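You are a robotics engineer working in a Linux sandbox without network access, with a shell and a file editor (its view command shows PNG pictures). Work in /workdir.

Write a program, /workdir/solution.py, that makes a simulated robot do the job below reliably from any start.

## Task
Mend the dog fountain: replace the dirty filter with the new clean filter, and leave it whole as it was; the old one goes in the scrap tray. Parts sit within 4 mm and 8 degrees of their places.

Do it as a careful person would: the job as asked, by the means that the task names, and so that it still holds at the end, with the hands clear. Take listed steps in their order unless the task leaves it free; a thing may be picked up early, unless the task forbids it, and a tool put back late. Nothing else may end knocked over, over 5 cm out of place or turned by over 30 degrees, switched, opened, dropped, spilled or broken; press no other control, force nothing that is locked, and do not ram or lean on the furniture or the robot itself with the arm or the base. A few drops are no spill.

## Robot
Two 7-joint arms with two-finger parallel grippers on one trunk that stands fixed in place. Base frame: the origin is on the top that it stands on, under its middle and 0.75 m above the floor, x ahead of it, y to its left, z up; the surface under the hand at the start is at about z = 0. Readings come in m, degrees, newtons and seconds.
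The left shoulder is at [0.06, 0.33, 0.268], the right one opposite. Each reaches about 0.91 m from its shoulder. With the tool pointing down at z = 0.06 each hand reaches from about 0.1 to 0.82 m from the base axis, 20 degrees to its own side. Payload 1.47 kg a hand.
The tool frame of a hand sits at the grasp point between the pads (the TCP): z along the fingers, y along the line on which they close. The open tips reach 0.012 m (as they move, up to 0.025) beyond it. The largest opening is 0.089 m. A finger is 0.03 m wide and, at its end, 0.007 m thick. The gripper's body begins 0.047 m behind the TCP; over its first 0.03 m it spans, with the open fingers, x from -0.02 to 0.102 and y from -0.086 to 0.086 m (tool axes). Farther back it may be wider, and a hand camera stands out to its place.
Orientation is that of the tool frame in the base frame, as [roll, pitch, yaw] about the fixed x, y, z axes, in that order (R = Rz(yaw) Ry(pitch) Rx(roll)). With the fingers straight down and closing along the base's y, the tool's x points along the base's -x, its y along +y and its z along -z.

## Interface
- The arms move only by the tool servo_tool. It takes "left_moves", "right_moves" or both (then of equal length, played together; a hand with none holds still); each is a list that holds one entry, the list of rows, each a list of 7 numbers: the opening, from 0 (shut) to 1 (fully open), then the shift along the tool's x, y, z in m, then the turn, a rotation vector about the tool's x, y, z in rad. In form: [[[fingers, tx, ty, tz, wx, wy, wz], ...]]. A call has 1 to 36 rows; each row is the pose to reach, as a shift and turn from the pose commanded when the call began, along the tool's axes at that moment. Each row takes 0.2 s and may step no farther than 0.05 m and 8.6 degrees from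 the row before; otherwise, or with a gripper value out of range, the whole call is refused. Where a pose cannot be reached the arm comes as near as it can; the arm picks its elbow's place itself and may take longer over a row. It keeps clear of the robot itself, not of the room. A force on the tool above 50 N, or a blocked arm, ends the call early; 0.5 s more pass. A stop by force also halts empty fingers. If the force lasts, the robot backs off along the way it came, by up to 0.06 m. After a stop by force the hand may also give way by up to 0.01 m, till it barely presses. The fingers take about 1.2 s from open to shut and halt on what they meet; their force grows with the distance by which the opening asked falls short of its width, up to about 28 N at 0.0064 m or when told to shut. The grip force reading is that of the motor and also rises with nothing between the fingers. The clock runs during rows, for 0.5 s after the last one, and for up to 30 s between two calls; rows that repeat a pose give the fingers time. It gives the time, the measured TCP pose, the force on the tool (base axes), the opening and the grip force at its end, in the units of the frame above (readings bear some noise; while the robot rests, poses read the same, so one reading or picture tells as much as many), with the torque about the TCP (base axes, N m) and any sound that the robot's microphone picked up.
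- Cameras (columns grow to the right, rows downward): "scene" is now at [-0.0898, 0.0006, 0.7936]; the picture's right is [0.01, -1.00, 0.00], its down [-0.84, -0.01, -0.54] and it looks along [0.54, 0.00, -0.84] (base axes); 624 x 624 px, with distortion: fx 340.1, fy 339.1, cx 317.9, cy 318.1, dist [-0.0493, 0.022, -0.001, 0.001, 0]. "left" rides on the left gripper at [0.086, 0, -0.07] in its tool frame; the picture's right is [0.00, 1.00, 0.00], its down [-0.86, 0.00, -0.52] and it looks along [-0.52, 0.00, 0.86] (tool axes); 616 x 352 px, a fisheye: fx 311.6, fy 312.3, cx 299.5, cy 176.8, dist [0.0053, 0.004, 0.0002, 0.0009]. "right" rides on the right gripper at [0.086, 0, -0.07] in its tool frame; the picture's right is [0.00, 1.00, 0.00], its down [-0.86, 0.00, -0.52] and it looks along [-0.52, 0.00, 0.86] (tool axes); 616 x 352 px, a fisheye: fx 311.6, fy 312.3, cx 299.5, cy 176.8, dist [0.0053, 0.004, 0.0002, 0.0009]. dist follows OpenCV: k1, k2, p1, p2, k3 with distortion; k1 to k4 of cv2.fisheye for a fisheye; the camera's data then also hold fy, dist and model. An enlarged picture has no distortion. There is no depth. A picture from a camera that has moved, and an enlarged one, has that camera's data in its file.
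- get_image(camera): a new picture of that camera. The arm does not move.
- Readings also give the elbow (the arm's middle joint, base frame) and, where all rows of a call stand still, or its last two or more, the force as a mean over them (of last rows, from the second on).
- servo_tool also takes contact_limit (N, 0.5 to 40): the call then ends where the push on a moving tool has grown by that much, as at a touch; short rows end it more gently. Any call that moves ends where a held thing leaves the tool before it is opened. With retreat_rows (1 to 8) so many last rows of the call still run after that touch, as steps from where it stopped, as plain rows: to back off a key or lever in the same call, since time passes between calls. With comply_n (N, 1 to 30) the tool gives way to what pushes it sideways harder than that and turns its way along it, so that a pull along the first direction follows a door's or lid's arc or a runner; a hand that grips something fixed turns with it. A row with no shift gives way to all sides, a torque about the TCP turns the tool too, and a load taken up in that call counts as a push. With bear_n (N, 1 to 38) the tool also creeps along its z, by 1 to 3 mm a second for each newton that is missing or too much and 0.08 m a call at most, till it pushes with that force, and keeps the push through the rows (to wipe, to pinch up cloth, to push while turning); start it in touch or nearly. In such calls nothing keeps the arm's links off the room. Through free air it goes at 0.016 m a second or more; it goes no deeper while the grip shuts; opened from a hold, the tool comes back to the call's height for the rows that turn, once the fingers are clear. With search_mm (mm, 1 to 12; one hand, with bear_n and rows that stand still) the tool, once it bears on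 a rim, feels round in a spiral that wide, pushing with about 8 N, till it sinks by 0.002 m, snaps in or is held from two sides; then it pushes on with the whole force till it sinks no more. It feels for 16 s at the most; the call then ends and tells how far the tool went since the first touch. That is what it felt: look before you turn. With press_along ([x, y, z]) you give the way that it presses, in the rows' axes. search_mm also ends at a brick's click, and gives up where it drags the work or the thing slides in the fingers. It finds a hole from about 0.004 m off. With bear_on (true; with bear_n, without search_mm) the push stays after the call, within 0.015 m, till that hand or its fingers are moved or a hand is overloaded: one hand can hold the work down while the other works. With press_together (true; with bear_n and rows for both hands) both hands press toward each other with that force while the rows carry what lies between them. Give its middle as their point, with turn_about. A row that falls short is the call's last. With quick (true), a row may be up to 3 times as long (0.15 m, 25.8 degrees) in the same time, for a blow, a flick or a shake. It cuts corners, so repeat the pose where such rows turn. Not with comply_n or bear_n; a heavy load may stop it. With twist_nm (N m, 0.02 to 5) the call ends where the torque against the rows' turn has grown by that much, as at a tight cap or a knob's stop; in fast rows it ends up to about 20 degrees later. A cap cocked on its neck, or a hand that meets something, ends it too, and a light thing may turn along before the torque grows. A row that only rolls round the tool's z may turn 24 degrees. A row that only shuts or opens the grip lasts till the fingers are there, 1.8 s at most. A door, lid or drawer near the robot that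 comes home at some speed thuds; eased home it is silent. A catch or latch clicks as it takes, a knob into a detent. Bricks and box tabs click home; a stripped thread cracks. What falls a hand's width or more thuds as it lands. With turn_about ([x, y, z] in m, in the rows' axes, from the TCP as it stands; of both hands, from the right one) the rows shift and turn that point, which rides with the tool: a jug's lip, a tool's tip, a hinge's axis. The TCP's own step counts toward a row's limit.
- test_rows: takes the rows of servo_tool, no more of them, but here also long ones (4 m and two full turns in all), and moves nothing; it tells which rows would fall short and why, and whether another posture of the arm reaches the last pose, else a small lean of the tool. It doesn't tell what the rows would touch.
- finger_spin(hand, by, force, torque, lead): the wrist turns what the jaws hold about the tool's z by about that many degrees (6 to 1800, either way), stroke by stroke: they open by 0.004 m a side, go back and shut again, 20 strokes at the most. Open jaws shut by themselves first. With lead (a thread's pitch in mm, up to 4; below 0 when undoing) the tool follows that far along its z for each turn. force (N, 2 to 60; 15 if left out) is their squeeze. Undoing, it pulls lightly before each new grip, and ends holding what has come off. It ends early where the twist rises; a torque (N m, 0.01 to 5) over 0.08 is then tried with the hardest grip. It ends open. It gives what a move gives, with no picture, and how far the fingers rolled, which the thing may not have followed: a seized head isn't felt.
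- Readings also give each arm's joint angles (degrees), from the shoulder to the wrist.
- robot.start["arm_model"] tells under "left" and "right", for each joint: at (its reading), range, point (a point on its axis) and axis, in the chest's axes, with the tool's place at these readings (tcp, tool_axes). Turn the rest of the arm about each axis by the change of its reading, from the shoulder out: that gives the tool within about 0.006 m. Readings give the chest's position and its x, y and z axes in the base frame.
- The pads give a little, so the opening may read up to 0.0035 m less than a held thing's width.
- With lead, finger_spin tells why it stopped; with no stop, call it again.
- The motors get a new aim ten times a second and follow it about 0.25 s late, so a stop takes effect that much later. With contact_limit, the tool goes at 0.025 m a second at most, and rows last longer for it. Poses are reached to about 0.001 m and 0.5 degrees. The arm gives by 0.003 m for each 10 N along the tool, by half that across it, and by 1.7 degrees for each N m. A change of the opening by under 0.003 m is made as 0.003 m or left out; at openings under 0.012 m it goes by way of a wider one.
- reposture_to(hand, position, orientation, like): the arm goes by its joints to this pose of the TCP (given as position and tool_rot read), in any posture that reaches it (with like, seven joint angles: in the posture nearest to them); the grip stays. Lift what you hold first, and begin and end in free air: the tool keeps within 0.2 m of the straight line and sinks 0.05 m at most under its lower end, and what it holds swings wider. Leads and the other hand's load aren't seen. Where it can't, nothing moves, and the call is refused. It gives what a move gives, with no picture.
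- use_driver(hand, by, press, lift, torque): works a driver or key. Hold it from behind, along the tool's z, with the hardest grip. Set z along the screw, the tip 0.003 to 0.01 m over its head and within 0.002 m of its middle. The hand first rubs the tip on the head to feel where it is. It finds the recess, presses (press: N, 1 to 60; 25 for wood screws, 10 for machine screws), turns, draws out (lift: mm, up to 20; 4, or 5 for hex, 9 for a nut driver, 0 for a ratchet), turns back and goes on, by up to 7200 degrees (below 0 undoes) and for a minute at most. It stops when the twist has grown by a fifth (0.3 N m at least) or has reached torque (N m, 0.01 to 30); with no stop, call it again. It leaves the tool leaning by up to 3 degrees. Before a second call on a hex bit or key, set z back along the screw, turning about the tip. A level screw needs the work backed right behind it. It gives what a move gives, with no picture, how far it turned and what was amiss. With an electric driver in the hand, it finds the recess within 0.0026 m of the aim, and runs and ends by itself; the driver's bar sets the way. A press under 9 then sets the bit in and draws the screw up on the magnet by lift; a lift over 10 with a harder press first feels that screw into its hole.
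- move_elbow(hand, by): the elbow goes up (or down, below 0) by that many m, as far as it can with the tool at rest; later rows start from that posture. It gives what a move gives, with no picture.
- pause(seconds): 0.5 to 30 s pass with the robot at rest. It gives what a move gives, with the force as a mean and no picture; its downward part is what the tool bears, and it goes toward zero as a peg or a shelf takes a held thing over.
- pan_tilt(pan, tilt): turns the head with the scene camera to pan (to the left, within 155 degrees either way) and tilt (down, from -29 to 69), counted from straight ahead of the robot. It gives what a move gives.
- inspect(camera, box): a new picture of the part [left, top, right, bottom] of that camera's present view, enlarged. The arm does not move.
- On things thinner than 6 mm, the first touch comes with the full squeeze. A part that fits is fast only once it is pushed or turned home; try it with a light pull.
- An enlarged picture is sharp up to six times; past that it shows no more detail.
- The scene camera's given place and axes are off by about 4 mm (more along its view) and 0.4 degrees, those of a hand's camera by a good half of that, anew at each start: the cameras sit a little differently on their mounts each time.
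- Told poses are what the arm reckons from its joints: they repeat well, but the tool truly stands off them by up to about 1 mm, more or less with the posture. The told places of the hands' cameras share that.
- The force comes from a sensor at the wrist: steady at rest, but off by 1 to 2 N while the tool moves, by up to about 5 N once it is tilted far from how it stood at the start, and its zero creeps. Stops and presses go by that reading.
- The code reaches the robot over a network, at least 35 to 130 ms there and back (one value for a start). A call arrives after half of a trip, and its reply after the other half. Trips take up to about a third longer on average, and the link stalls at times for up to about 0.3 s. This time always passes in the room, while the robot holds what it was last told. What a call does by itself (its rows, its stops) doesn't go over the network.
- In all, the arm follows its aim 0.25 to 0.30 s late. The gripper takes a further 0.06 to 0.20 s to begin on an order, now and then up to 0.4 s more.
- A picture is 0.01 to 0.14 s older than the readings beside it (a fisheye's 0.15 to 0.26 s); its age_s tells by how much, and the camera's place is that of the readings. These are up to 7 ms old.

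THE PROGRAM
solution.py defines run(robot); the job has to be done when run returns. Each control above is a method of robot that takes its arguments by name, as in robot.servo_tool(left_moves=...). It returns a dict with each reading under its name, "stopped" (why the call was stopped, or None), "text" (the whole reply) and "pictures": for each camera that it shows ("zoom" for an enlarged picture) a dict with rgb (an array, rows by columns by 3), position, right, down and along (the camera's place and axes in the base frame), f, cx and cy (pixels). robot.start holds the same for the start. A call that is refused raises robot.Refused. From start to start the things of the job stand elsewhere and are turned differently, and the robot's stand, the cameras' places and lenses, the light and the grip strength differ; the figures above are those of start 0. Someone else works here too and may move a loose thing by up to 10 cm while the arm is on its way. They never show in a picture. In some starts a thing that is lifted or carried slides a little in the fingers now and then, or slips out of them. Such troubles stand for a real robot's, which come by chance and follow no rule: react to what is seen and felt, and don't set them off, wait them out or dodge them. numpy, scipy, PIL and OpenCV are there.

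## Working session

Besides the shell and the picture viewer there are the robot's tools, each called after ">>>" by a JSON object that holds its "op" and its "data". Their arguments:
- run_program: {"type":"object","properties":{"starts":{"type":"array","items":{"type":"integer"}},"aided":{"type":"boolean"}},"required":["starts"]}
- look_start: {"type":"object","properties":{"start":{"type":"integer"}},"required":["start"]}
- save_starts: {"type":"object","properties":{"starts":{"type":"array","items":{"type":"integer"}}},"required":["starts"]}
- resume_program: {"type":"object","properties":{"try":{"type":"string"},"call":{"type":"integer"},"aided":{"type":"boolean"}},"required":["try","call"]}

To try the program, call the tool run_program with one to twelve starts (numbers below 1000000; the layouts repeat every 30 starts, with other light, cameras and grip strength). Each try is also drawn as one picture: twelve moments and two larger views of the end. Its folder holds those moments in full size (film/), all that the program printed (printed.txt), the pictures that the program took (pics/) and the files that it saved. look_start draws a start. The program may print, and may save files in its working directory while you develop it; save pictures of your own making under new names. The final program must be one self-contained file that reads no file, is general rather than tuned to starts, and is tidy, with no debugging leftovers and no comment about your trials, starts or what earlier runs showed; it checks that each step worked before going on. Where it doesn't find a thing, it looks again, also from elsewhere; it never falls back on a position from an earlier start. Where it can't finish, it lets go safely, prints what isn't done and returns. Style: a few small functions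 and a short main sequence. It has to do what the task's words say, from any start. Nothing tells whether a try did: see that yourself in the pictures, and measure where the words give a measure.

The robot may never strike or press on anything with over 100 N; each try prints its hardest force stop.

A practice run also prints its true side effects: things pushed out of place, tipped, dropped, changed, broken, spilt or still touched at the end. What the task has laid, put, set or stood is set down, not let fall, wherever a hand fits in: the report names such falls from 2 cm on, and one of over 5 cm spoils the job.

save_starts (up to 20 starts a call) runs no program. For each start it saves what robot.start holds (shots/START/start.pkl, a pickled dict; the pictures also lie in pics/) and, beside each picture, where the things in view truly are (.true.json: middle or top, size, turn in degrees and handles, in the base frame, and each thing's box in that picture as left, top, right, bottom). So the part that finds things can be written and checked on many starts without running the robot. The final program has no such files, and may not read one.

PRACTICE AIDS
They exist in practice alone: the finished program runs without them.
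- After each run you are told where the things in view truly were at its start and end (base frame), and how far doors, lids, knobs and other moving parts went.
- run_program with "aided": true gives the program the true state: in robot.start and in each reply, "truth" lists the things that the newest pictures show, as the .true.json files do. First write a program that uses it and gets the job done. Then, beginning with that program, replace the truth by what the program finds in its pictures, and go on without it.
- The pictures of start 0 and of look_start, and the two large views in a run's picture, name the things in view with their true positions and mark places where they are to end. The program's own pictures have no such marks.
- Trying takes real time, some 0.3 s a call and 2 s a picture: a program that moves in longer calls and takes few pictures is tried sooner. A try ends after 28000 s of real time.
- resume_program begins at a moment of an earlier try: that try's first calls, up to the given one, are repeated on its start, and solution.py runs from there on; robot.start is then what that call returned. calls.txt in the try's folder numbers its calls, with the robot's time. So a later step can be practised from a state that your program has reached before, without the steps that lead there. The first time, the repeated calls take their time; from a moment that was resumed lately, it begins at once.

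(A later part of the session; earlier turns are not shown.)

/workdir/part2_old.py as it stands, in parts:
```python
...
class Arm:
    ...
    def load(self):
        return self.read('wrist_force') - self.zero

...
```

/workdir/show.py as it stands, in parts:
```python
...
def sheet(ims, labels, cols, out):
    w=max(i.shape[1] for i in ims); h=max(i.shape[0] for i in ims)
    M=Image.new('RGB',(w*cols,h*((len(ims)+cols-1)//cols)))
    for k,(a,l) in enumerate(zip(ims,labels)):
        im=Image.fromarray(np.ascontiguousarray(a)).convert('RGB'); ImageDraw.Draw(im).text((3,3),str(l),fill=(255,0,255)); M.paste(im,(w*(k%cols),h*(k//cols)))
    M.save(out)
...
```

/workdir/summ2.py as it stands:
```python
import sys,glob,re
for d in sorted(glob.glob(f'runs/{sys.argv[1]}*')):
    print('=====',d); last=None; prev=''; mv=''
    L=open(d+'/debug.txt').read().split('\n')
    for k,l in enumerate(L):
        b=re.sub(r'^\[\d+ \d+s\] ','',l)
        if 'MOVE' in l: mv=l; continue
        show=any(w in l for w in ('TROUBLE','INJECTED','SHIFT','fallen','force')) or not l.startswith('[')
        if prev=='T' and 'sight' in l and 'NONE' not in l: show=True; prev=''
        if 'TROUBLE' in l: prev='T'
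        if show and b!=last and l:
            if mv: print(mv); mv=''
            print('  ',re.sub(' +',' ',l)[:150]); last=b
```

```bash
cd /workdir && python summ2.py 040 | cut -c1-200; python summ.py 040
```

```text
===== runs/040_start42
===== runs/040_start43
[500 580s] MOVE right drinking dish fit
   [525 612s] TROUBLE the drinking dish is not in the fingers
   [539 629s] sight drinking dish #71 [ 303.9 -200.4 5.6] yaw -0 tilt 0.0 m 1.00 
   [557 654s] TROUBLE the drinking dish is not in the fingers
   [573 673s] sight drinking dish #76 [ 303.7 -199.8 6.8] yaw -0 tilt 0.0 m 1.00 
===== runs/040_start44
[93 115s] MOVE right drinking dish park
   [120 148s] TROUBLE the drinking dish is not in the fingers
   [133 166s] sight drinking dish #21 [336.3 -48.9 103.9] yaw 1 tilt 0.0 m 1.00 
===== runs/040_start45
===== runs/040_start46
[95 118s] MOVE right drinking dish park
   [141 178s] ! r [ 302.6 -199.4 44.6] ['stopped in row 3 (right hand): the force on the tool changed by as much as was asked; the commanded pose now l']
===== runs/040_start47
===== runs/040_start49
===== runs/040_start50
[421 530s] MOVE right drinking dish fit
   [448 566s] TROUBLE the drinking dish is not in the fingers
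   [464 586s] sight drinking dish #63 [ 303.4 -200.1 5.7] yaw -0 tilt 0.0 m 1.00 
   [471 600s] TROUBLE the drinking dish has moved
   [484 618s] sight drinking dish #67 [ 261. -200.4 6.1] yaw -1 tilt 0.0 m 1.00 
===== runs/040_start51
===== runs/040_start52
[178 208s] MOVE right drinking dish park
   [206 242s] TROUBLE the drinking dish is not in the fingers
   [222 264s] sight drinking dish #29 [337.1 -0.4 103.6] yaw -0 tilt 0.0 m 1.00 
   [244 290s] TROUBLE the drinking dish is not in the fingers
   [266 329s] TROUBLE the drinking dish is not to be seen
   Stopped because the drinking dish is not to be seen. Not done: taking the fountain apart, scrapping the dirty filter, fitting the clean filter, puttin
===== runs/040_start53
===== runs/040_start54
[271 342s] MOVE left clean filter fit
   [278 354s] TROUBLE the left hand cannot get to [0.5 0.4 0.3]
   [279 354s] sight clean filter #42 [496.7 383.8 5.4] yaw -37 tilt 0.0 m 0.88 
   [281 357s] TROUBLE the left hand cannot get to [0.5 0.4 0.2]
   [293 373s] TROUBLE the left hand cannot get to [0.5 0.4 0.3]
   [294 373s] sight clean filter #44 [496.6 383.9 5.1] yaw -37 tilt 0.0 m 0.93 
   [296 376s] TROUBLE the left hand cannot get to [0.5 0.4 0.2]
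   [307 393s] TROUBLE the left hand cannot get to [0.5 0.4 0.3]
   [308 393s] sight clean filter #46 [496.6 384.2 5. ] yaw -38 tilt 0.0 m 0.91 
   [310 396s] TROUBLE the left hand cannot get to [0.5 0.4 0.2]
   [322 414s] TROUBLE the left hand cannot get to [0.5 0.4 0.3]
   [323 414s] sight clean filter #48 [496.4 384.3 5.1] yaw -37 tilt 0.0 m 0.94 
   [325 416s] TROUBLE the left hand cannot get to [0.5 0.4 0.2]
   Stopped because the left hand cannot get to [0.5 0.4 0.2]. Not done: fitting the clean filter, putting the fountain together.
040_start42 join pull [-12.9] snap [18.1] miss [('head', 1)] low {'hfilt': 0.5} sounds [] stops []
040_start43 tube pull [-11.4, -7.8] snap [16.3, 15.5] miss [] low {'stube': 0.0, 'sstra': 0.51, 'hfilt': 0.45} sounds [] stops []
040_start44 join pull [-12.4] snap [18.8] miss [] low {'hfilt': 0.41} sounds [] stops []
040_start45 join pull [-8.2] snap [13.3] miss [] low {} sounds [] stops []
040_start46 join pull [-8.6] snap [19.5] miss [] low {'sstra': 0.49, 'hfilt': 0.5} sounds [] stops []
040_start47 tube pull [-14.1, -14.6] snap [22.0, 23.2] miss [('tube', 1), ('head', 3)] low {'stube': 0.0, 'hfilt': 0.47} sounds [] stops []
040_start49 join pull [-13.8] snap [23.6] miss [] low {} sounds [] stops []
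040_start50 join pull [-12.6] snap [18.6] miss [] low {'sdish': 0.16, 'hfilt': 0.5} sounds [] stops []
040_start51 join pull [-14.1] snap [17.4] miss [] low {'hfilt': 0.51} sounds [] stops []
040_start52 tube pull [-11.8, -10.5] snap [] miss [] low {'stube': 0.0, 'sdish': 0.27} sounds [] stops []
040_start53 join pull [-18.0] snap [26.4] miss [] low {'hfilt': 0.5} sounds [] stops []
040_start54 join pull [-10.3] snap [] miss [] low {'hfilt': 0.42} sounds [] stops []
```

```bash
cd /workdir && sed -n '/MOVE right drinking dish park/,$p' runs/040_start52/debug.txt | cut -c1-220 | head -60; echo; awk '$1>=196 && $1<=250' runs/040_start52/trace.txt | cut -c1-200
```

```text
[178 208s] MOVE right drinking dish park
[185 218s]   axis #23 [337.1   0.2] [('drin', '1.00', '103.7')] None
[188 221s]   sight drinking dish #24 [336.7   0.3 103.5] yaw -0 tilt 0.0 m 1.00 
[193 227s]   sight drinking dish #25 [336.4   0.7 104. ] yaw -0 tilt 0.0 m 0.93 
[196 231s]   sight drinking dish #26 [336.4   0.7 104.3] yaw -0 tilt 0.0 m 0.73 
[199 234s]   sight drinking dish #27 [336.4   0.8 104.1] yaw -0 tilt 0.0 m 0.73 
[206 242s]   ! r [337.1   0.3 155.7] ['stopped in row 6 (right hand): the held thing left the tool; the commanded pose is now the measured one', 'stopped in row 6 (right hand): the held thing left the tool; the commanded
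[206 242s] TROUBLE the drinking dish is not in the fingers
[207 244s] TROUBLE the drinking dish is not in the fingers
[208 245s] TROUBLE the drinking dish is not in the fingers
[219 261s]   axis #28 [336.5   0.4] [('drin', '1.00', '103.5')] None
[222 264s]   sight drinking dish #29 [337.1  -0.4 103.6] yaw -0 tilt 0.0 m 1.00 
[226 269s]   sight drinking dish #30 [336.4   0.7 103.8] yaw -0 tilt 0.0 m 0.89 
[228 272s]   sight drinking dish #31 [336.3   0.9 104.3] yaw -0 tilt 0.0 m 0.75 
[230 275s]   sight drinking dish #32 [336.5   1.  104.1] yaw -0 tilt 0.0 m 0.75 
[243 289s]   slide r 187.9 14 True [335.9   0.8 188.4] load [-0.2 -0.4 -1.8] foot 156.5
[243 289s]   spot [ 303.5 -199.6    6. ]
[244 290s]   ! r [336.3   1.  230.4] ['stopped in row 3 (right hand): the held thing left the tool; the commanded pose is now the measured one', 'stopped in row 3 (right hand): the held thing left the tool; the commanded
[244 290s] TROUBLE the drinking dish is not in the fingers
[245 291s] TROUBLE the drinking dish is not in the fingers
[246 292s] TROUBLE the drinking dish is not in the fingers
[254 304s]   axis #33 [336.5   0.4] [('drin', '0.28', '100.5'), ('bowl', '0.34', '5.7')] None
[256 306s]   sight drinking dish #34 NONE [348.4 -19.4 114.6] yaw -1 tilt 0.0 m 0.27 
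[257 306s]   sight drinking dish #35 NONE [328.8   1.7 101.2] yaw -7 tilt 0.0 m 0.34 
[260 313s]   sight drinking dish #36 NONE [ 424.1 -340.4   65.1] yaw -1 tilt 0.0 m 0.39 
[263 320s]   sight drinking dish #37 NONE [ 474.9 -171.6   55.2] yaw 1 tilt 0.0 m 0.34 
[266 329s]   sight drinking dish #38 NONE [ 430.  -366.7   21. ] yaw 7 tilt 0.0 m 0.37 
[266 329s] TROUBLE the drinking dish is not to be seen
[274 342s]   axis #39 [336.5   0.4] [('drin', '0.26', '100.2'), ('bowl', '0.36', '7.9')] None
[277 345s]   sight drinking dish #40 NONE [346.8 -16.  117.2] yaw -3 tilt 0.0 m 0.30 
[280 347s]   sight drinking dish #41 NONE [431.5 197.9  88. ] yaw 1 tilt 0.0 m 0.35 
[283 354s]   sight drinking dish #42 NONE [ 444.2 -358.6   29.1] yaw 1 tilt 0.0 m 0.36 
[286 361s]   sight drinking dish #43 NONE [ 457.6 -170.7   78.4] yaw -3 tilt 0.0 m 0.34 
[289 370s]   sight drinking dish #44 NONE [ 472.6 -552.2   85.9] yaw -6 tilt 0.0 m 0.39 
[289 370s] TROUBLE the drinking dish is not to be seen
Stopped because the drinking dish is not to be seen. Not done: taking the fountain apart, scrapping the dirty filter, fitting the clean filter, putting the fountain together.

197 233.7 r [336.8   0.  136.1] [179.9, 0.1, -179.8] F [-0.1, 0.0, 0.1] w 0.052 G 
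198 234.5 r [335.8   1.3 136. ] [179.8, 0.1, 179.7] F [-0.2, 0.1, 0.2] w 0.052 G 
200 235.6 r [336.7   0.8 134.8] [-179.9, -0.3, -179.9] F [0.3, 0.6, 0.1] w 0.052 G 
201 236.5 r [336.6   0.7 135.7] [-179.9, -0.2, -179.9] F [-0.2, 0.4, -0.2] w 0.052 G 
202 238.1 r [336.1   0.8 135.8] [-179.9, 0.2, -179.9] F [0.2, -0.1, 0.2] w 0.032  
203 239.1 r [335.8   0.8 135.9] [-179.8, 0.1, -179.9] F [-0.1, 0.2, 0.1] w 0.032  
204 240.1 r [336.    0.8 136.7] [-179.8, 0.1, -179.9] F [-0.2, -0.2, -0.1] w 0.032  
205 241.0 r [336.    0.8 137.8] [-179.9, 0.1, -179.9] F [0.0, -0.2, -1.5] w 0.032  
206 242.4 r [337.1   0.3 155.7] [-179.9, 0.2, -180.0] F [1.4, 1.6, -0.4] w 0.012 G ['stopped in row 6 (right hand): the held thing left the tool; the commanded pose is now the measured one', 'stopped 
207 244.1 r [337.1   0.3 155.7] [-179.9, 0.2, -180.0] F [0.4, 0.8, -0.3] w 0.012  
208 244.9 r [337.1   0.3 155.7] [-179.9, 0.2, -180.0] F [-0.5, 0.2, -0.1] w 0.012  
209 246.9 r [337.1   0.2 155.5] [-179.9, 0.2, -180.0] F [-0.1, -0.2, 0.1] w 0.0317  
210 248.4 r [337.5   0.2 206.2] [-179.9, 0.2, -180.0] F [0.0, 0.2, 0.1] w 0.0317  
211 249.2 r [337.6   0.4 205.1] [-179.9, 0.2, -180.0] F [-0.2, 0.1, 0.2] w 0.0317 G 
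212 250.6 r [337.    0.4 230.2] [-179.9, 0.3, -179.9] F [0.1, 0.1, 0.2] w 0.0888  
213 251.4 r [337.    0.3 230. ] [-179.9, 0.3, -179.9] F [0.1, 0.3, 0.1] w 0.0888 G 
214 254.9 r [ 376.4 -299.8  269.9] [179.8, -25.4, 179.8] F [0.0, 0.6, -0.1] w 0.0888  
215 255.8 r [ 377.6 -299.8  269.8] [179.9, -24.9, -179.7] F [0.0, 0.6, 0.0] w 0.0888 G 
216 256.6 l [376.9 300.  270. ] [-179.9, -24.9, 179.8] F [-0.4, 0.8, 0.3] w 0.0883  
217 260.1 r [338.1   0.3 228.5] [-179.4, -24.9, 179.6] F [-0.1, 0.1, 0.0] w 0.0888  
218 260.9 r [336.7   0.4 229.9] [179.7, -24.8, -180.0] F [-0.1, 0.3, 0.4] w 0.0888 G 
220 262.4 r [337.3   0.1 270.4] [-179.9, -25.3, -179.7] F [-0.2, 0.6, -0.2] w 0.0888  
221 263.6 r [335.5   0.9 270.1] [-179.9, -24.8, 179.8] F [-0.1, 0.0, 0.3] w 0.0888 G 
223 265.7 r [337.  -0. 230.] [179.9, 0.0, 179.7] F [0.0, 0.1, 0.2] w 0.052  
224 268.0 r [337.7  -0.9 204.4] [-180.0, -0.1, 179.7] F [-0.1, 0.3, 0.2] w 0.052 G 
225 268.8 r [336.7  -0.9 204.7] [-180.0, -0.1, -179.8] F [-0.1, 0.2, 0.5] w 0.052 G 
227 271.9 r [336.8   0.8 165.1] [-180.0, -0.1, -179.8] F [-0.4, 0.2, 0.3] w 0.052 G 
229 274.7 r [336.7   1.1 135.8] [179.9, 0.0, 179.8] F [-0.4, 0.4, 0.3] w 0.052 G 
231 276.5 r [335.9   1.1 136. ] [179.9, 0.3, 179.6] F [-0.4, -0.1, 0.7] w 0.032  
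232 277.4 r [335.8   1.  136.4] [179.9, 0.3, 179.7] F [-0.3, 0.3, 0.1] w 0.032  
233 278.2 r [336.7   0.7 137.1] [179.9, 0.3, 179.6] F [-1.1, 0.1, 0.1] w 0.032  
234 279.2 r [335.9   1.1 138.2] [-180.0, 0.3, 179.7] F [0.0, -1.0, -1.4] w 0.032  
235 282.2 r [336.2   0.9 180.4] [179.9, 0.3, 179.6] F [-0.1, 0.4, -1.7] w 0.032 G 
236 283.1 r [336.3   1.8 181.8] [179.9, 0.3, 179.7] F [-0.1, 0.1, -1.6] w 0.032  
237 283.9 r [335.9   1.1 182.6] [179.9, 0.3, 179.7] F [-0.4, -0.1, -1.3] w 0.032  
238 284.8 r [336.    0.8 183.1] [179.9, 0.3, 179.6] F [-0.2, -0.3, -2.0] w 0.032  
239 285.6 r [335.8   1.  184.4] [179.9, 0.3, 179.7] F [-0.6, 0.1, -1.4] w 0.032  
240 286.5 r [335.7   1.  185.5] [179.9, 0.3, 179.7] F [-0.2, -0.1, -1.4] w 0.032  
241 287.4 r [335.4   0.8 186.4] [179.9, 0.3, 179.7] F [-0.1, 0.3, -1.7] w 0.032  
242 288.2 r [336.6   0.6 187.8] [179.9, 0.3, 179.6] F [-0.1, 0.1, -1.4] w 0.032  
243 289.1 r [335.9   0.8 188.4] [179.9, 0.3, 179.7] F [-0.6, 0.0, -1.5] w 0.032  
244 290.2 r [336.3   1.  230.4] [179.8, 0.4, 179.7] F [-0.7, 0.2, -0.1] w 0.0  ['stopped in row 3 (right hand): the held thing left the tool; the commanded pose is now the measured one', 'stopped in r
245 291.1 r [336.7   1.1 229.3] [179.9, 0.3, 179.6] F [-0.2, 0.2, 0.1] w 0.0  
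246 291.9 r [336.7   1.1 228.4] [179.9, 0.3, 179.6] F [0.1, 0.3, 0.1] w 0.0  
247 293.1 r [336.7   1.1 228.3] [179.9, 0.3, 179.6] F [-0.2, 0.3, 0.3] w 0.02  
248 294.4 r [336.7   0.9 278.5] [179.9, 0.3, 179.6] F [-0.3, 0.1, -0.3] w 0.02  
249 297.8 r [ 376.3 -299.3  269.8] [-180.0, -24.9, -179.8] F [-0.2, 0.5, -0.1] w 0.0888  
250 298.7 l [376.8 300.  270. ] [-179.9, -24.9, 179.8] F [-0.4, 0.7, 0.3] w 0.0883  
```

```bash
cd /workdir && awk '$1>=270 && $1<=284' runs/040_start54/trace.txt | cut -c1-330; cat show.py
```

```text
270 341.6 r [ 434.9 -358.1  269.6] [-179.9, -24.8, 179.9] F [0.2, 0.3, 0.2] w 0.0888 G 
272 343.7 r [ 373.8 -301.   270.8] [-179.9, -24.8, 179.9] F [0.0, 0.1, 0.6] w 0.0888  
273 344.6 r [ 375.4 -300.1  269.6] [-179.9, -25.3, 179.9] F [-0.1, 0.3, 0.5] w 0.0888 G 
274 348.0 l [334.7  -0.6 229.6] [179.9, -25.0, 180.0] F [-0.4, 0.0, -0.1] w 0.0888  
275 348.8 l [334.8   0.3 229.7] [180.0, -25.0, 180.0] F [-0.4, -0.1, -0.2] w 0.0888 G 
277 352.5 l [454.6 284.  259.4] [180.0, -25.0, 180.0] F [-0.1, 0.3, -0.1] w 0.0888  ['left hand out of reach, approached as far as the arm can: row 13 (row 13: joint 3, 7 at its end (1 is at the shoulder); short by 0.01 m and 0.0 degree']
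278 353.8 l [455.6 290.  260.6] [179.4, -25.0, -179.3] F [-0.2, -0.3, 0.1] w 0.0888 G ['left hand out of reach, approached as far as the arm can: row 3 (row 3: joint 3, 7 at its end (1 is at the shoulder); short by 0.006 m and 1.0 degrees']
280 355.7 l [455.5 291.8 259.4] [179.4, -25.0, -179.4] F [-0.1, 0.0, 0.1] w 0.052  ['left hand out of reach, approached as far as the arm can: row 1 (row 1: joint 3, 7 at its end (1 is at the shoulder); short by 0.02 m and 2.0 degrees)']
281 356.7 l [455.6 293.6 258.4] [178.9, -25.0, -179.1] F [-0.1, -0.2, -0.1] w 0.052 G ['left hand out of reach, approached as far as the arm can: row 2 (row 2: joint 3, 7 at its end (1 is at the shoulder); short by 0.006 m and 1.0 degrees']
282 357.9 l [455.6 293.6 258.4] [178.9, -25.0, -179.1] F [-0.1, -0.1, 0.1] w 0.072  
283 359.2 l [456.  294.2 309. ] [178.9, -25.0, -179.1] F [-0.1, 0.1, -0.2] w 0.072  
284 360.0 l [455.  293.  308.7] [178.9, -25.0, -179.1] F [-0.2, 0.0, -0.1] w 0.072 G 
import sys, pickle, numpy as np, cv2
from PIL import Image, ImageDraw
def sheet(ims, labels, cols, out):
    w=max(i.shape[1] for i in ims); h=max(i.shape[0] for i in ims)
    M=Image.new('RGB',(w*cols,h*((len(ims)+cols-1)//cols)))
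    for k,(a,l) in enumerate(zip(ims,labels)):
        im=Image.fromarray(np.ascontiguousarray(a)).convert('RGB'); ImageDraw.Draw(im).text((3,3),str(l),fill=(255,0,255)); M.paste(im,(w*(k%cols),h*(k//cols)))
    M.save(out)
if __name__=='__main__':
    L=pickle.load(open(f'runs/{sys.argv[1]}/log.pkl','rb'))
    idx=[int(x) for x in sys.argv[2:]]
    sheet([L[i]['pic']['rgb'] for i in idx],[f"{i} {L[i]['tag']}" for i in idx],2,'pics/v.png')
```

```bash
cd /workdir && python show.py 040_start52 33 34 35 39 && sed -n 272,280p runs/040_start54/calls.txt | cut -c1-300; python - <<'E'
import pickle
s=pickle.load(open('shots/0/start.pkl','rb')) if __import__('os').path.exists('shots/0/start.pkl') else None
for side in ('left','right'):
    m=s['arm_model'][side]
    print(side, m.keys() if isinstance(m,dict) else type(m))
    for j in m['joints']: print(j)
E
```

```text
272 343.7 s servo_tool
273 344.6 s servo_tool
274 348.0 s servo_tool
275 348.8 s servo_tool
276 348.9 s get_image
277 352.5 s servo_tool
278 353.8 s servo_tool
279 353.9 s get_image
280 355.7 s servo_tool
left dict_keys(['at', 'range', 'point', 'axis', 'slides', 'tcp', 'tool_axes'])Traceback (most recent call last):
  File "<stdin>", line 6, in <module>
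KeyError: 'joints'
```

View /workdir/pics/v.png

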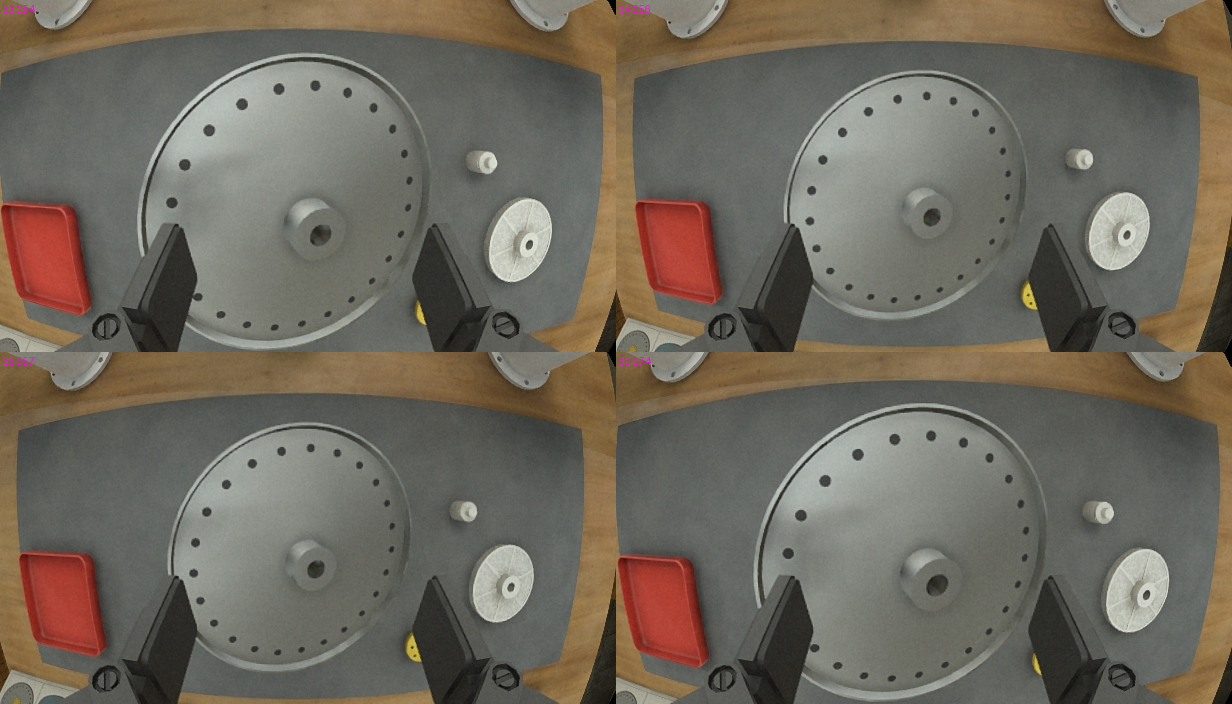

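```bash
cd /workdir && for s in 43:517:526 43:549:558 44:112:121 50:440:449; do IFS=: read a b c <<<"$s"; echo == $a; awk -v b=$b -v c=$c '$1>=b+2 && $1<=c-1' runs/040_start$a/trace.txt | cut -c1-150; done; python - <<'E'
import pickle
s=pickle.load(open('shots/0/start.pkl','rb'))
for side in ('left','right'):
    m=s['arm_model'][side]
    print(side, m['at'], m['range'])
    print(m['point'], m['axis'])
E
grep -h "out of reach" runs/040*/trace.txt runs/02[5-9]*/trace.txt 2>/dev/null| wc -l; grep -l "out of reach" runs/*/trace.txt
```

```text
== 43
519 606.7 r [ 302.8 -199.8   37.6] [-179.7, 0.0, 179.9] F [-0.1, 0.3, 0.1] w 0.0519 G 
521 608.2 r [ 302.7 -199.8   37.5] [-179.7, 0.0, 179.9] F [-0.2, 0.3, 0.4] w 0.0321  
522 609.0 r [ 302.7 -199.8   38. ] [-179.7, 0.0, 179.9] F [0.1, 0.3, -0.2] w 0.0321  
523 609.8 r [ 302.6 -199.5   39.1] [-179.8, 0.0, 179.9] F [0.2, 0.4, 0.2] w 0.0321  
524 610.6 r [ 302.7 -199.7   39.8] [-179.7, 0.0, 179.9] F [0.0, 0.4, -1.3] w 0.0321  
525 612.0 r [ 303.1 -200.2   59.3] [-179.8, 0.0, 179.8] F [0.1, 0.4, -0.1] w 0.0 G ['stopped in row 5 (right hand): the held thing left the tool; the 
== 43
551 647.8 r [ 303.7 -199.1   37.9] [-180.0, 0.1, 179.6] F [0.0, 0.4, 0.2] w 0.0519 G 
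552 648.7 r [ 302.5 -200.1   37.8] [-180.0, 0.1, 179.7] F [0.0, 0.4, 0.4] w 0.0519 G 
553 650.1 r [ 302.5 -200.1   37.8] [-180.0, 0.1, 179.8] F [0.2, 0.6, 0.2] w 0.0321  
554 650.9 r [ 302.2 -200.3   38.1] [-180.0, 0.0, 179.8] F [-0.1, 0.6, 0.2] w 0.0321  
555 651.7 r [ 302.5 -200.2   39.2] [-180.0, 0.0, 179.8] F [-0.2, 0.6, 0.2] w 0.0321  
556 652.5 r [ 303.2 -199.4   40.4] [-180.0, 0.0, 179.8] F [-0.2, 0.6, -1.5] w 0.0321  
557 653.8 r [ 302.8 -199.8   59.1] [-180.0, 0.1, 179.8] F [0.1, 0.4, 0.0] w 0.0 G ['stopped in row 5 (right hand): the held thing left the tool; the c
== 44
114 140.8 r [336.  -49.3 135.8] [-180.0, -0.1, 179.6] F [-0.2, 0.0, 0.1] w 0.0519 G 
115 141.7 r [336.  -49.4 135.8] [-180.0, 0.4, -179.8] F [-0.1, 0.1, 0.1] w 0.0519 G 
116 143.1 r [335.9 -49.4 135.7] [-180.0, 0.4, -179.8] F [-0.3, -0.2, 0.2] w 0.0319  
117 143.9 r [335.5 -49.  136.4] [-179.9, 0.4, -179.8] F [-0.1, -0.6, 0.0] w 0.0319  
118 144.8 r [335.5 -49.1 137.8] [-180.0, 0.4, -179.8] F [-0.1, -0.1, -1.6] w 0.0319  
119 145.6 r [335.5 -49.  138.6] [-180.0, 0.4, -179.8] F [-0.2, 0.0, -1.6] w 0.0319  
120 147.9 r [336.  -49.9 161.2] [-180.0, 0.4, -179.8] F [0.1, 0.0, -0.2] w 0.0119 G ['stopped in row 7 (right hand): the held thing left the tool; the
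== 50
442 559.0 r [ 303.5 -200.9   37.3] [179.9, -0.2, -179.7] F [-0.3, -0.1, -0.1] w 0.052 G 
443 559.9 r [ 303.4 -200.4   37.4] [-179.6, 0.2, 179.8] F [-0.4, -0.4, -0.5] w 0.052 G 
444 561.5 r [ 303.5 -200.    37.6] [-179.5, 0.2, 179.8] F [-0.3, -0.3, -0.6] w 0.032  
445 562.4 r [ 303.3 -200.1   38. ] [-179.5, 0.2, 179.8] F [-0.4, -0.1, -0.9] w 0.032  
446 563.2 r [ 303.4 -200.4   39.3] [-179.6, 0.3, 179.8] F [-0.6, -0.1, -0.7] w 0.032  
447 564.1 r [ 303.5 -200.    39.8] [-179.6, 0.3, 179.8] F [-0.3, 0.2, -2.1] w 0.032  
448 566.2 r [ 304.  -199.9   74.7] [-179.6, 0.3, 179.8] F [0.2, -0.3, -0.5] w 0.0 G ['stopped in row 9 (right hand): the held thing left the tool; the
left [46.61, -21.32, -11.45, 104.17, -4.16, 96.75, -144.62] [[-175.0, 175.0], [-116.0, 118.0], [-175.0, 175.0], [-3.0, 181.0], [-175.0, 175.0], [-95.0, 178.0], [-175.0, 175.0]]
[[0.06, 0.33, 0.0], [0.06, 0.33, 0.0], [-0.0132, 0.4074, 0.273], [0.0273, 0.3797, 0.2917], [0.3003, 0.1924, 0.4087], [0.3003, 0.1924, 0.4087], [0.3623, 0.1484, 0.3117]] [[0.0, 0.0, -1.0], [0.7267, 0.687, 0.0], [0.2498, -0.2642, -0.9316], [0.5851, 0.8077, -0.0722], [-0.8092, 0.5757, -0.1175], [0.5797, 0.8148, -0.0001], [0.0, 0.0001, 1.0]]
right [57.17, -24.95, -20.06, 122.21, -8.42, 81.49, -139.91] [[-175.0, 175.0], [-116.0, 118.0], [-175.0, 175.0], [-3.0, 181.0], [-175.0, 175.0], [-95.0, 178.0], [-175.0, 175.0]]
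[[0.06, -0.33, 0.0], [0.06, -0.33, 0.0], [-0.007, -0.4339, 0.2657], [0.0324, -0.406, 0.2865], [0.3074, -0.1892, 0.3116], [0.3074, -0.1892, 0.3116], [0.3655, -0.1402, 0.2146]] [[0.0, 0.0, 1.0], [-0.8403, 0.5421, 0.0], [-0.2287, -0.3544, 0.9067], [-0.6208, 0.7705, 0.1447], [0.7564, 0.6371, -0.1481], [-0.6443, 0.7648, -0.0001], [-0.0001, -0.0002, -1.0]]
16
runs/040_start54/trace.txt
```

```bash
cd /workdir && cat > solution.py <<'E'
import numpy as np
def run(robot):
    s = robot.start
    r = robot.pause(seconds=0.5)
    for side in ('left','right'):
        print(side, r[side+'_position'], r[side+'_joint angles'], r[side+'_elbow'])
    like=[46.6, -21.3, -11.5, 104.2, -4.2, 96.7, -144.6]
    for p in ([0.376,0.3,0.28],[0.5,0.384,0.27],[0.336,0.0,0.28],[0.376,0.3,0.28]):
        r = robot.reposture_to(hand='left', position=p, orientation=[180,-25,180], like=like)
        print(r['time'], r['left_position'], r['left_joint angles'], r['left_elbow'])
E
```

```text
(no output)
```

>>> {"op": "resume_program", "data": {"try": "runs/040_start54", "call": 284}}

```text
start 54: the program ran to its end; ended at 374 s after 5 calls; force stops 0; side effects: none; picture: runs/041_start54/film.png
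truly, at the start (base frame, m): clean filter middle [0.495, 0.384, 0.019], turned 83.0 degrees; drinking dish middle [0.336, 0.0, 0.114], turned -90.0 degrees; spout tube middle [0.336, 0.0, 0.144], turned -90.0 degrees; spout head middle [0.336, 0.0, 0.166], turned -90.0 degrees; fountain scrap top [0.436, -0.36, 0.01], turned -90.0 degrees; dog fountain middle [0.336, 0.0, 0.077], turned -90.0 degrees; grey work board middle [0.366, 0.0, 0.003], turned -90.0 degrees; scrap tray middle [0.436, -0.36, 0.019], turned -90.0 degrees
truly, at the end (base frame, m): clean filter middle [0.495, 0.384, 0.019], turned 83.0 degrees; hair strainer middle [0.511, -0.16, 0.016], turned -90.0 degrees; drinking dish middle [0.303, -0.199, 0.016], turned -90.0 degrees; spout tube middle [0.337, 0.2, 0.026], turned -90.0 degrees; spout head middle [0.338, 0.2, 0.048], turned -90.0 degrees; dirty filter middle [0.435, -0.359, 0.023], turned -90.0 degrees; fountain scrap top [0.436, -0.36, 0.01], turned -90.0 degrees; scrap tray middle [0.436, -0.36, 0.019], turned -90.0 degrees; dog fountain middle [0.336, 0.0, 0.077], turned -90.0 degrees; dog fountain leaflet middle [0.728, -0.351, 0.133], turned -82.0 degrees; grey work board middle [0.366, 0.0, 0.003], turned -90.0 degrees; folded purple t-shirt middle [0.715, 0.345, 0.031], turned 91.0 degrees; folded green t-shirt middle [0.705, 0.34, 0.01], turned 89.0 degrees
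left [0.4551, 0.2932, 0.3088] [-167.4, -5.7, 171.4, 95.5, 1.8, 103.9, -175.5] [0.1409, 0.3201, 0.5539]
right [0.3752, -0.3002, 0.2697] [86.1, -33.2, -67.0, 117.7, -18.5, 100.5, -150.2] [0.098, -0.4758, 0.5241]
366.0 [0.3763, 0.2997, 0.2799] [40.1, -11.8, -32.9, 117.4, -2.5, 97.2, -170.7] [0.065, 0.3629, 0.5641]
368.5 [0.5002, 0.3842, 0.2696] [117.3, -52.1, -87.9, 86.0, -40.6, 116.5, -151.4] [0.212, 0.51, 0.4499]
371.2 [0.3363, -0.0001, 0.2798] [38.8, 5.8, 2.2, 101.1, 15.8, 92.4, -140.9] [0.123, 0.2769, 0.554]
373.6 [0.3763, 0.2991, 0.2799] [40.3, -11.8, -33.1, 117.3, -2.5, 97.2, -170.7] [0.0661, 0.3632, 0.5639]
```

```bash
cd /workdir && cat t_fall2.py; echo ------; cat t_disc2.py; echo ------; cat inject.py; ls runs | tail -30; df -h . | tail -1
```

```text
def wind(t):
    x, y, _ = t.apply([0, 1, 0]); return np.degrees(np.arctan2(-x, y)) % 360

Trouble.__init__ = lambda s, m: (print('   T', m[:200]), Exception.__init__(s, m))[1]
def run(robot):
    import pickle, time, traceback
    np.set_printoptions(linewidth=200, suppress=True, precision=1)
    rng = np.random.default_rng(int(time.time()))
    log = []
    bench = Bench(robot); a = bench.left
    def truth(name):
        r = robot.get_image(camera='left')
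        return {t['name']: t for t in r['truth']}.get(name), r
    _s = bench.sight
    def sight(view, part, span, places=()):
        r = _s(view, part, span, places); log.append(dict(tag='s', side='left', pic=view.lens, truth={}))
        if not r or r.match < 0.75: print('    sight', len(log) - 1, r and (r.foot * 1000, round(r.match, 2)))
        return r
    bench.sight = sight; a.camera = Pose(np.array(CAM[:3]) * MM, Rot.from_rotvec(np.array(CAM[3:]) / 10, degrees=True))
    bench.axis = np.array([0.336, Y0, 0.0])
    a.opening = 0.0
    for p in (DISH, STRAINER, DIRTY) + (TUBE,) * (PART is HEAD): bench.where[p] = Pose(bench.axis + UP * p.seat * MM, Rot.identity())
    for p, f in OTHERS.items(): bench.where[p] = Pose(np.array(f), Rot.identity())
    part = PART; bench.home[part] = 0
    try:
      for k in range(DROPS):
        # the part is in the hand
        a.part = None
        aim = np.array([rng.uniform(0.36, 0.5), Y0 + rng.uniform(0.02, 0.3), 0]); h = 0.23 if apart(aim, bench.axis) < 0.2 else rng.uniform(0.1, 0.23)
        a.travel(aim, attitude(rng.uniform(-8, 8)), h); a.opening = a.width + 0.006; a.play(np.r_[rng.normal(0, 0.05, 2), 0]); robot.pause(seconds=3)
        print('DROP', k, aim * 1000, round(h, 2))
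        for rnd in range(4):
            a.opening = SPAN; a.travel(aim, attitude(25), 0.3)
            t, r = truth(part.name)
            if not t: print('lost'); return
            c = np.array(t['centre']); aim = c * LEVEL; print('  at', c * 1000, 'tilt', t['tilt'], 'yaw', t['yaw'], 'foot', t['foot_top_z'])
            views = []
            for off, lean, z in (((0, 0, 0), 25, 0.27), ((0, 0.1, 0), 25, 0.23), ((0, 0, 0), 0, 0.23)):
                with suppress(Trouble): a.travel(aim + off, attitude(lean), z)
                t, r = truth(part.name); views.append(View(r['pictures']['left'], a.turn.apply(a.camera.foot), a.turn * a.camera.turn * a.turn.inv()))
                log.append(dict(tag=f'{k}.{rnd}', side='left', pic=r['pictures']['left'], view=(views[-1].eye, views[-1].axes), truth={t['name']: t for t in r['truth']}))
            t = log[-3]['truth'][part.name]; c = np.array(t['centre'])
            floor = bench.floor(c)
            if t['tilt'] < 10:
                bench.where[part] = Pose(c * LEVEL + UP * t['foot_top_z'][0], Rot.identity())
                if c[2] < 0.1 and not bench.clashes(part, *bench.grip(part), part.width):
                    bench.grasp(a, part); bench.lift(a); break
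            else:
                shapes = [s for s in fallen_looks(part, bool(floor[2] > 0.1)) if abs(s.tilt - t['tilt']) < 12]
                if not shapes: print('odd tilt'); shapes = fallen_looks(part, bool(floor[2] > 0.1))
                sh, pose = max(((s, locate(v, s, floor + UP * s.seat * MM, 0.04, 'xyZ')) for s in shapes for v in views[1:]), key=lambda x: x[1].match)
                bench.where[part] = pose._replace(turn=pose.turn * turned('y', -sh.tilt))
                print('   seen', sh.tilt, pose.foot * 1000, round(yaw_of(pose.turn)), round(pose.match, 2))
            pinch = bench.pinches(part)[0]
            print('   pinch', pinch.place * 1000, round(wind(pinch.turn)), 'lean', round(tilt_of(pinch.turn * attitude().inv())), '>', pinch.lean, 'w', pinch.width, 'left', pinch.tilt * 4, 'clash', pinch.clashes)
            try: bench.shift(a, part, pinch); print('   put', a.place * 1000, round(wind(a.turn)))
            except Trouble as e: print('   TROUBLE', e, a.place * 1000)
            a.let_go(); a.reposture(bench.axis + [0.04, 0.2, 0], attitude(25))
            aim = bench.where[part].foot * LEVEL
        else: return
    except Exception: print(traceback.format_exc()[-600:])
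    finally: pickle.dump(log, open('log.pkl', 'wb'))
------
from t_disc import *
def job(c):
    d,tube,y0,i,ls,t=c; part=TUBE if tube else HEAD; c=np.array(t['centre'])
    z=DISH_FLOOR if c[2]>0.1 else BOARD*(c[0]<0.566); floor=c*LEVEL+UP*z
    vs=[view(l) for l in ls]; out=f"{d[:3]} {i:2d} t{t['tilt']:3d} z{z*1000:3.0f}"
    for pair,span in (((0,1),0.02),((0,2),0.02),((0,1),0.25 if z<0.1 else 0.075)):
        p=locate_fallen([vs[k] for k in pair],part,floor,span); top=p.turn.apply(UP)
        out+=f" | {tilt_of(p.turn):3.0f} {np.degrees(np.arctan2(-top[1],-top[0])):4.0f} m{p.match:.2f} e{np.linalg.norm(p.foot+top*t['size'][2]/2-c)*1000:4.1f}"
    return out
if __name__=='__main__':
    for o in Pool(2).map(job,list(cases())): print(o)
    L=pickle.load(open('runs/027_start39/log.pkl','rb'))
    for i,z in ((98,230.7),(99,188.9)):
        v=View(L[i]['pic']); p=in_fingers(v,DISH,Pose(np.array([336.3,50.5,z-31])*MM,Rot.identity())); print(p.foot*1000,yaw_of(p.turn),tilt_of(p.turn),p.match)
------


# ---- development only: injected drops
_RNG = np.random.default_rng(int(time.time() * 1000) % 2**31)
_INJ = dict(left=None, done=set(), key=None)
def _arm_drop(r, s, arm, part):
    _INJ['left'] = None
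    if _INJ['key'] not in _INJ['done'] and _RNG.random() < P_DROP.get(part.name, P_DROP['']):
        _INJ['left'] = _RNG.uniform(0.03, 0.55)
    _INJ['done'].add(_INJ['key'])
_wrap(Bench, 'grasp', None, _arm_drop)
_wrap(Bench, 'move', lambda s, arm, part, put: _INJ.update(key=(part.name, put.__name__)))
_call = Arm.call
def _call2(s, control, **k):
    rows = k.get(s.side + '_moves', [None])[0]
    if rows and s.part and _INJ['left'] is not None:
        d = np.linalg.norm(np.array(rows)[:, 1:4], axis=1)
        if d[-1] > _INJ['left'] and len(rows) > 2:
            i = int(np.argmax(d > _INJ['left'])); _INJ['left'] = None
            k[s.side + '_moves'] = [[[(s.width + 0.009) / SPAN if j >= i - 1 else r[0], *r[1:]] for j, r in enumerate(rows[:i + 2])]]
            try: return _call(s, control, **k)
            finally: _p('INJECTED DROP', s.part.name, s.held().foot * 1000); s.opening = s.width
        _INJ['left'] -= d[-1]
    return _call(s, control, **k)
Arm.call = _call2
029_start36
030_start36
031_start36
032_start30
033_start30
034_start30
035_start30
036_start30
037_start34
038_start30
038_start33
038_start35
038_start38
039_start30
039_start33
039_start35
039_start38
040_start42
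040_start43
040_start44
040_start45
040_start46
040_start47
040_start49
040_start50
040_start51
040_start52
040_start53
040_start54
041_start54
/dev/vda        252G  5.0G   77G   7% /
```

```bash
cd /workdir && python - <<'E'
import pickle, numpy as np
from show import sheet
ims=[];labs=[]
for d in ('039_start30','039_start33','039_start35','039_start38'):
    L=pickle.load(open(f'runs/{d}/log.pkl','rb'))
    for name in ('hair strainer','dirty filter','drinking dish'):
        idx=[i for i,l in enumerate(L) if name in l['truth'] and l['truth'][name]['tilt']>8]
        if idx:
            print(d,name,[(i,L[i]['truth'][name]['tilt']) for i in idx])
            for i in (idx[min(1,len(idx)-1)],idx[-1]): ims.append(L[i]['pic']['rgb']); labs.append(f'{d} {i}')
print(L[idx[0]]['truth'] if idx else L[44]['truth']['hair strainer'])
sheet(ims[:10],labs,2,'pics/v.png')
E
```

```text
039_start30 hair strainer [(35, 50), (36, 50), (37, 50), (38, 50), (39, 50), (40, 50), (41, 50), (42, 50), (43, 50), (44, 50), (45, 50), (46, 50), (47, 50), (48, 50), (49, 50)]
039_start33 hair strainer [(36, 64), (37, 64), (38, 64), (39, 64), (40, 64), (41, 64), (42, 64), (43, 64), (44, 64), (45, 64), (46, 64), (47, 64), (48, 64), (49, 64), (50, 64), (51, 64), (52, 64), (53, 64)]
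039_start35 dirty filter [(67, 140), (68, 140), (69, 140), (70, 140), (71, 140), (72, 140), (73, 140), (74, 140), (76, 140), (77, 140), (81, 140)]
039_start38 hair strainer [(40, 13), (42, 9), (43, 9), (44, 9), (45, 9), (46, 10)]
{'name': 'hair strainer', 'centre': [0.404, -0.242, 0.034], 'size': [0.119, 0.119, 0.02], 'yaw': -93.0, 'tilt': 9, 'foot_top_z': [0.014, 0.054]}
```

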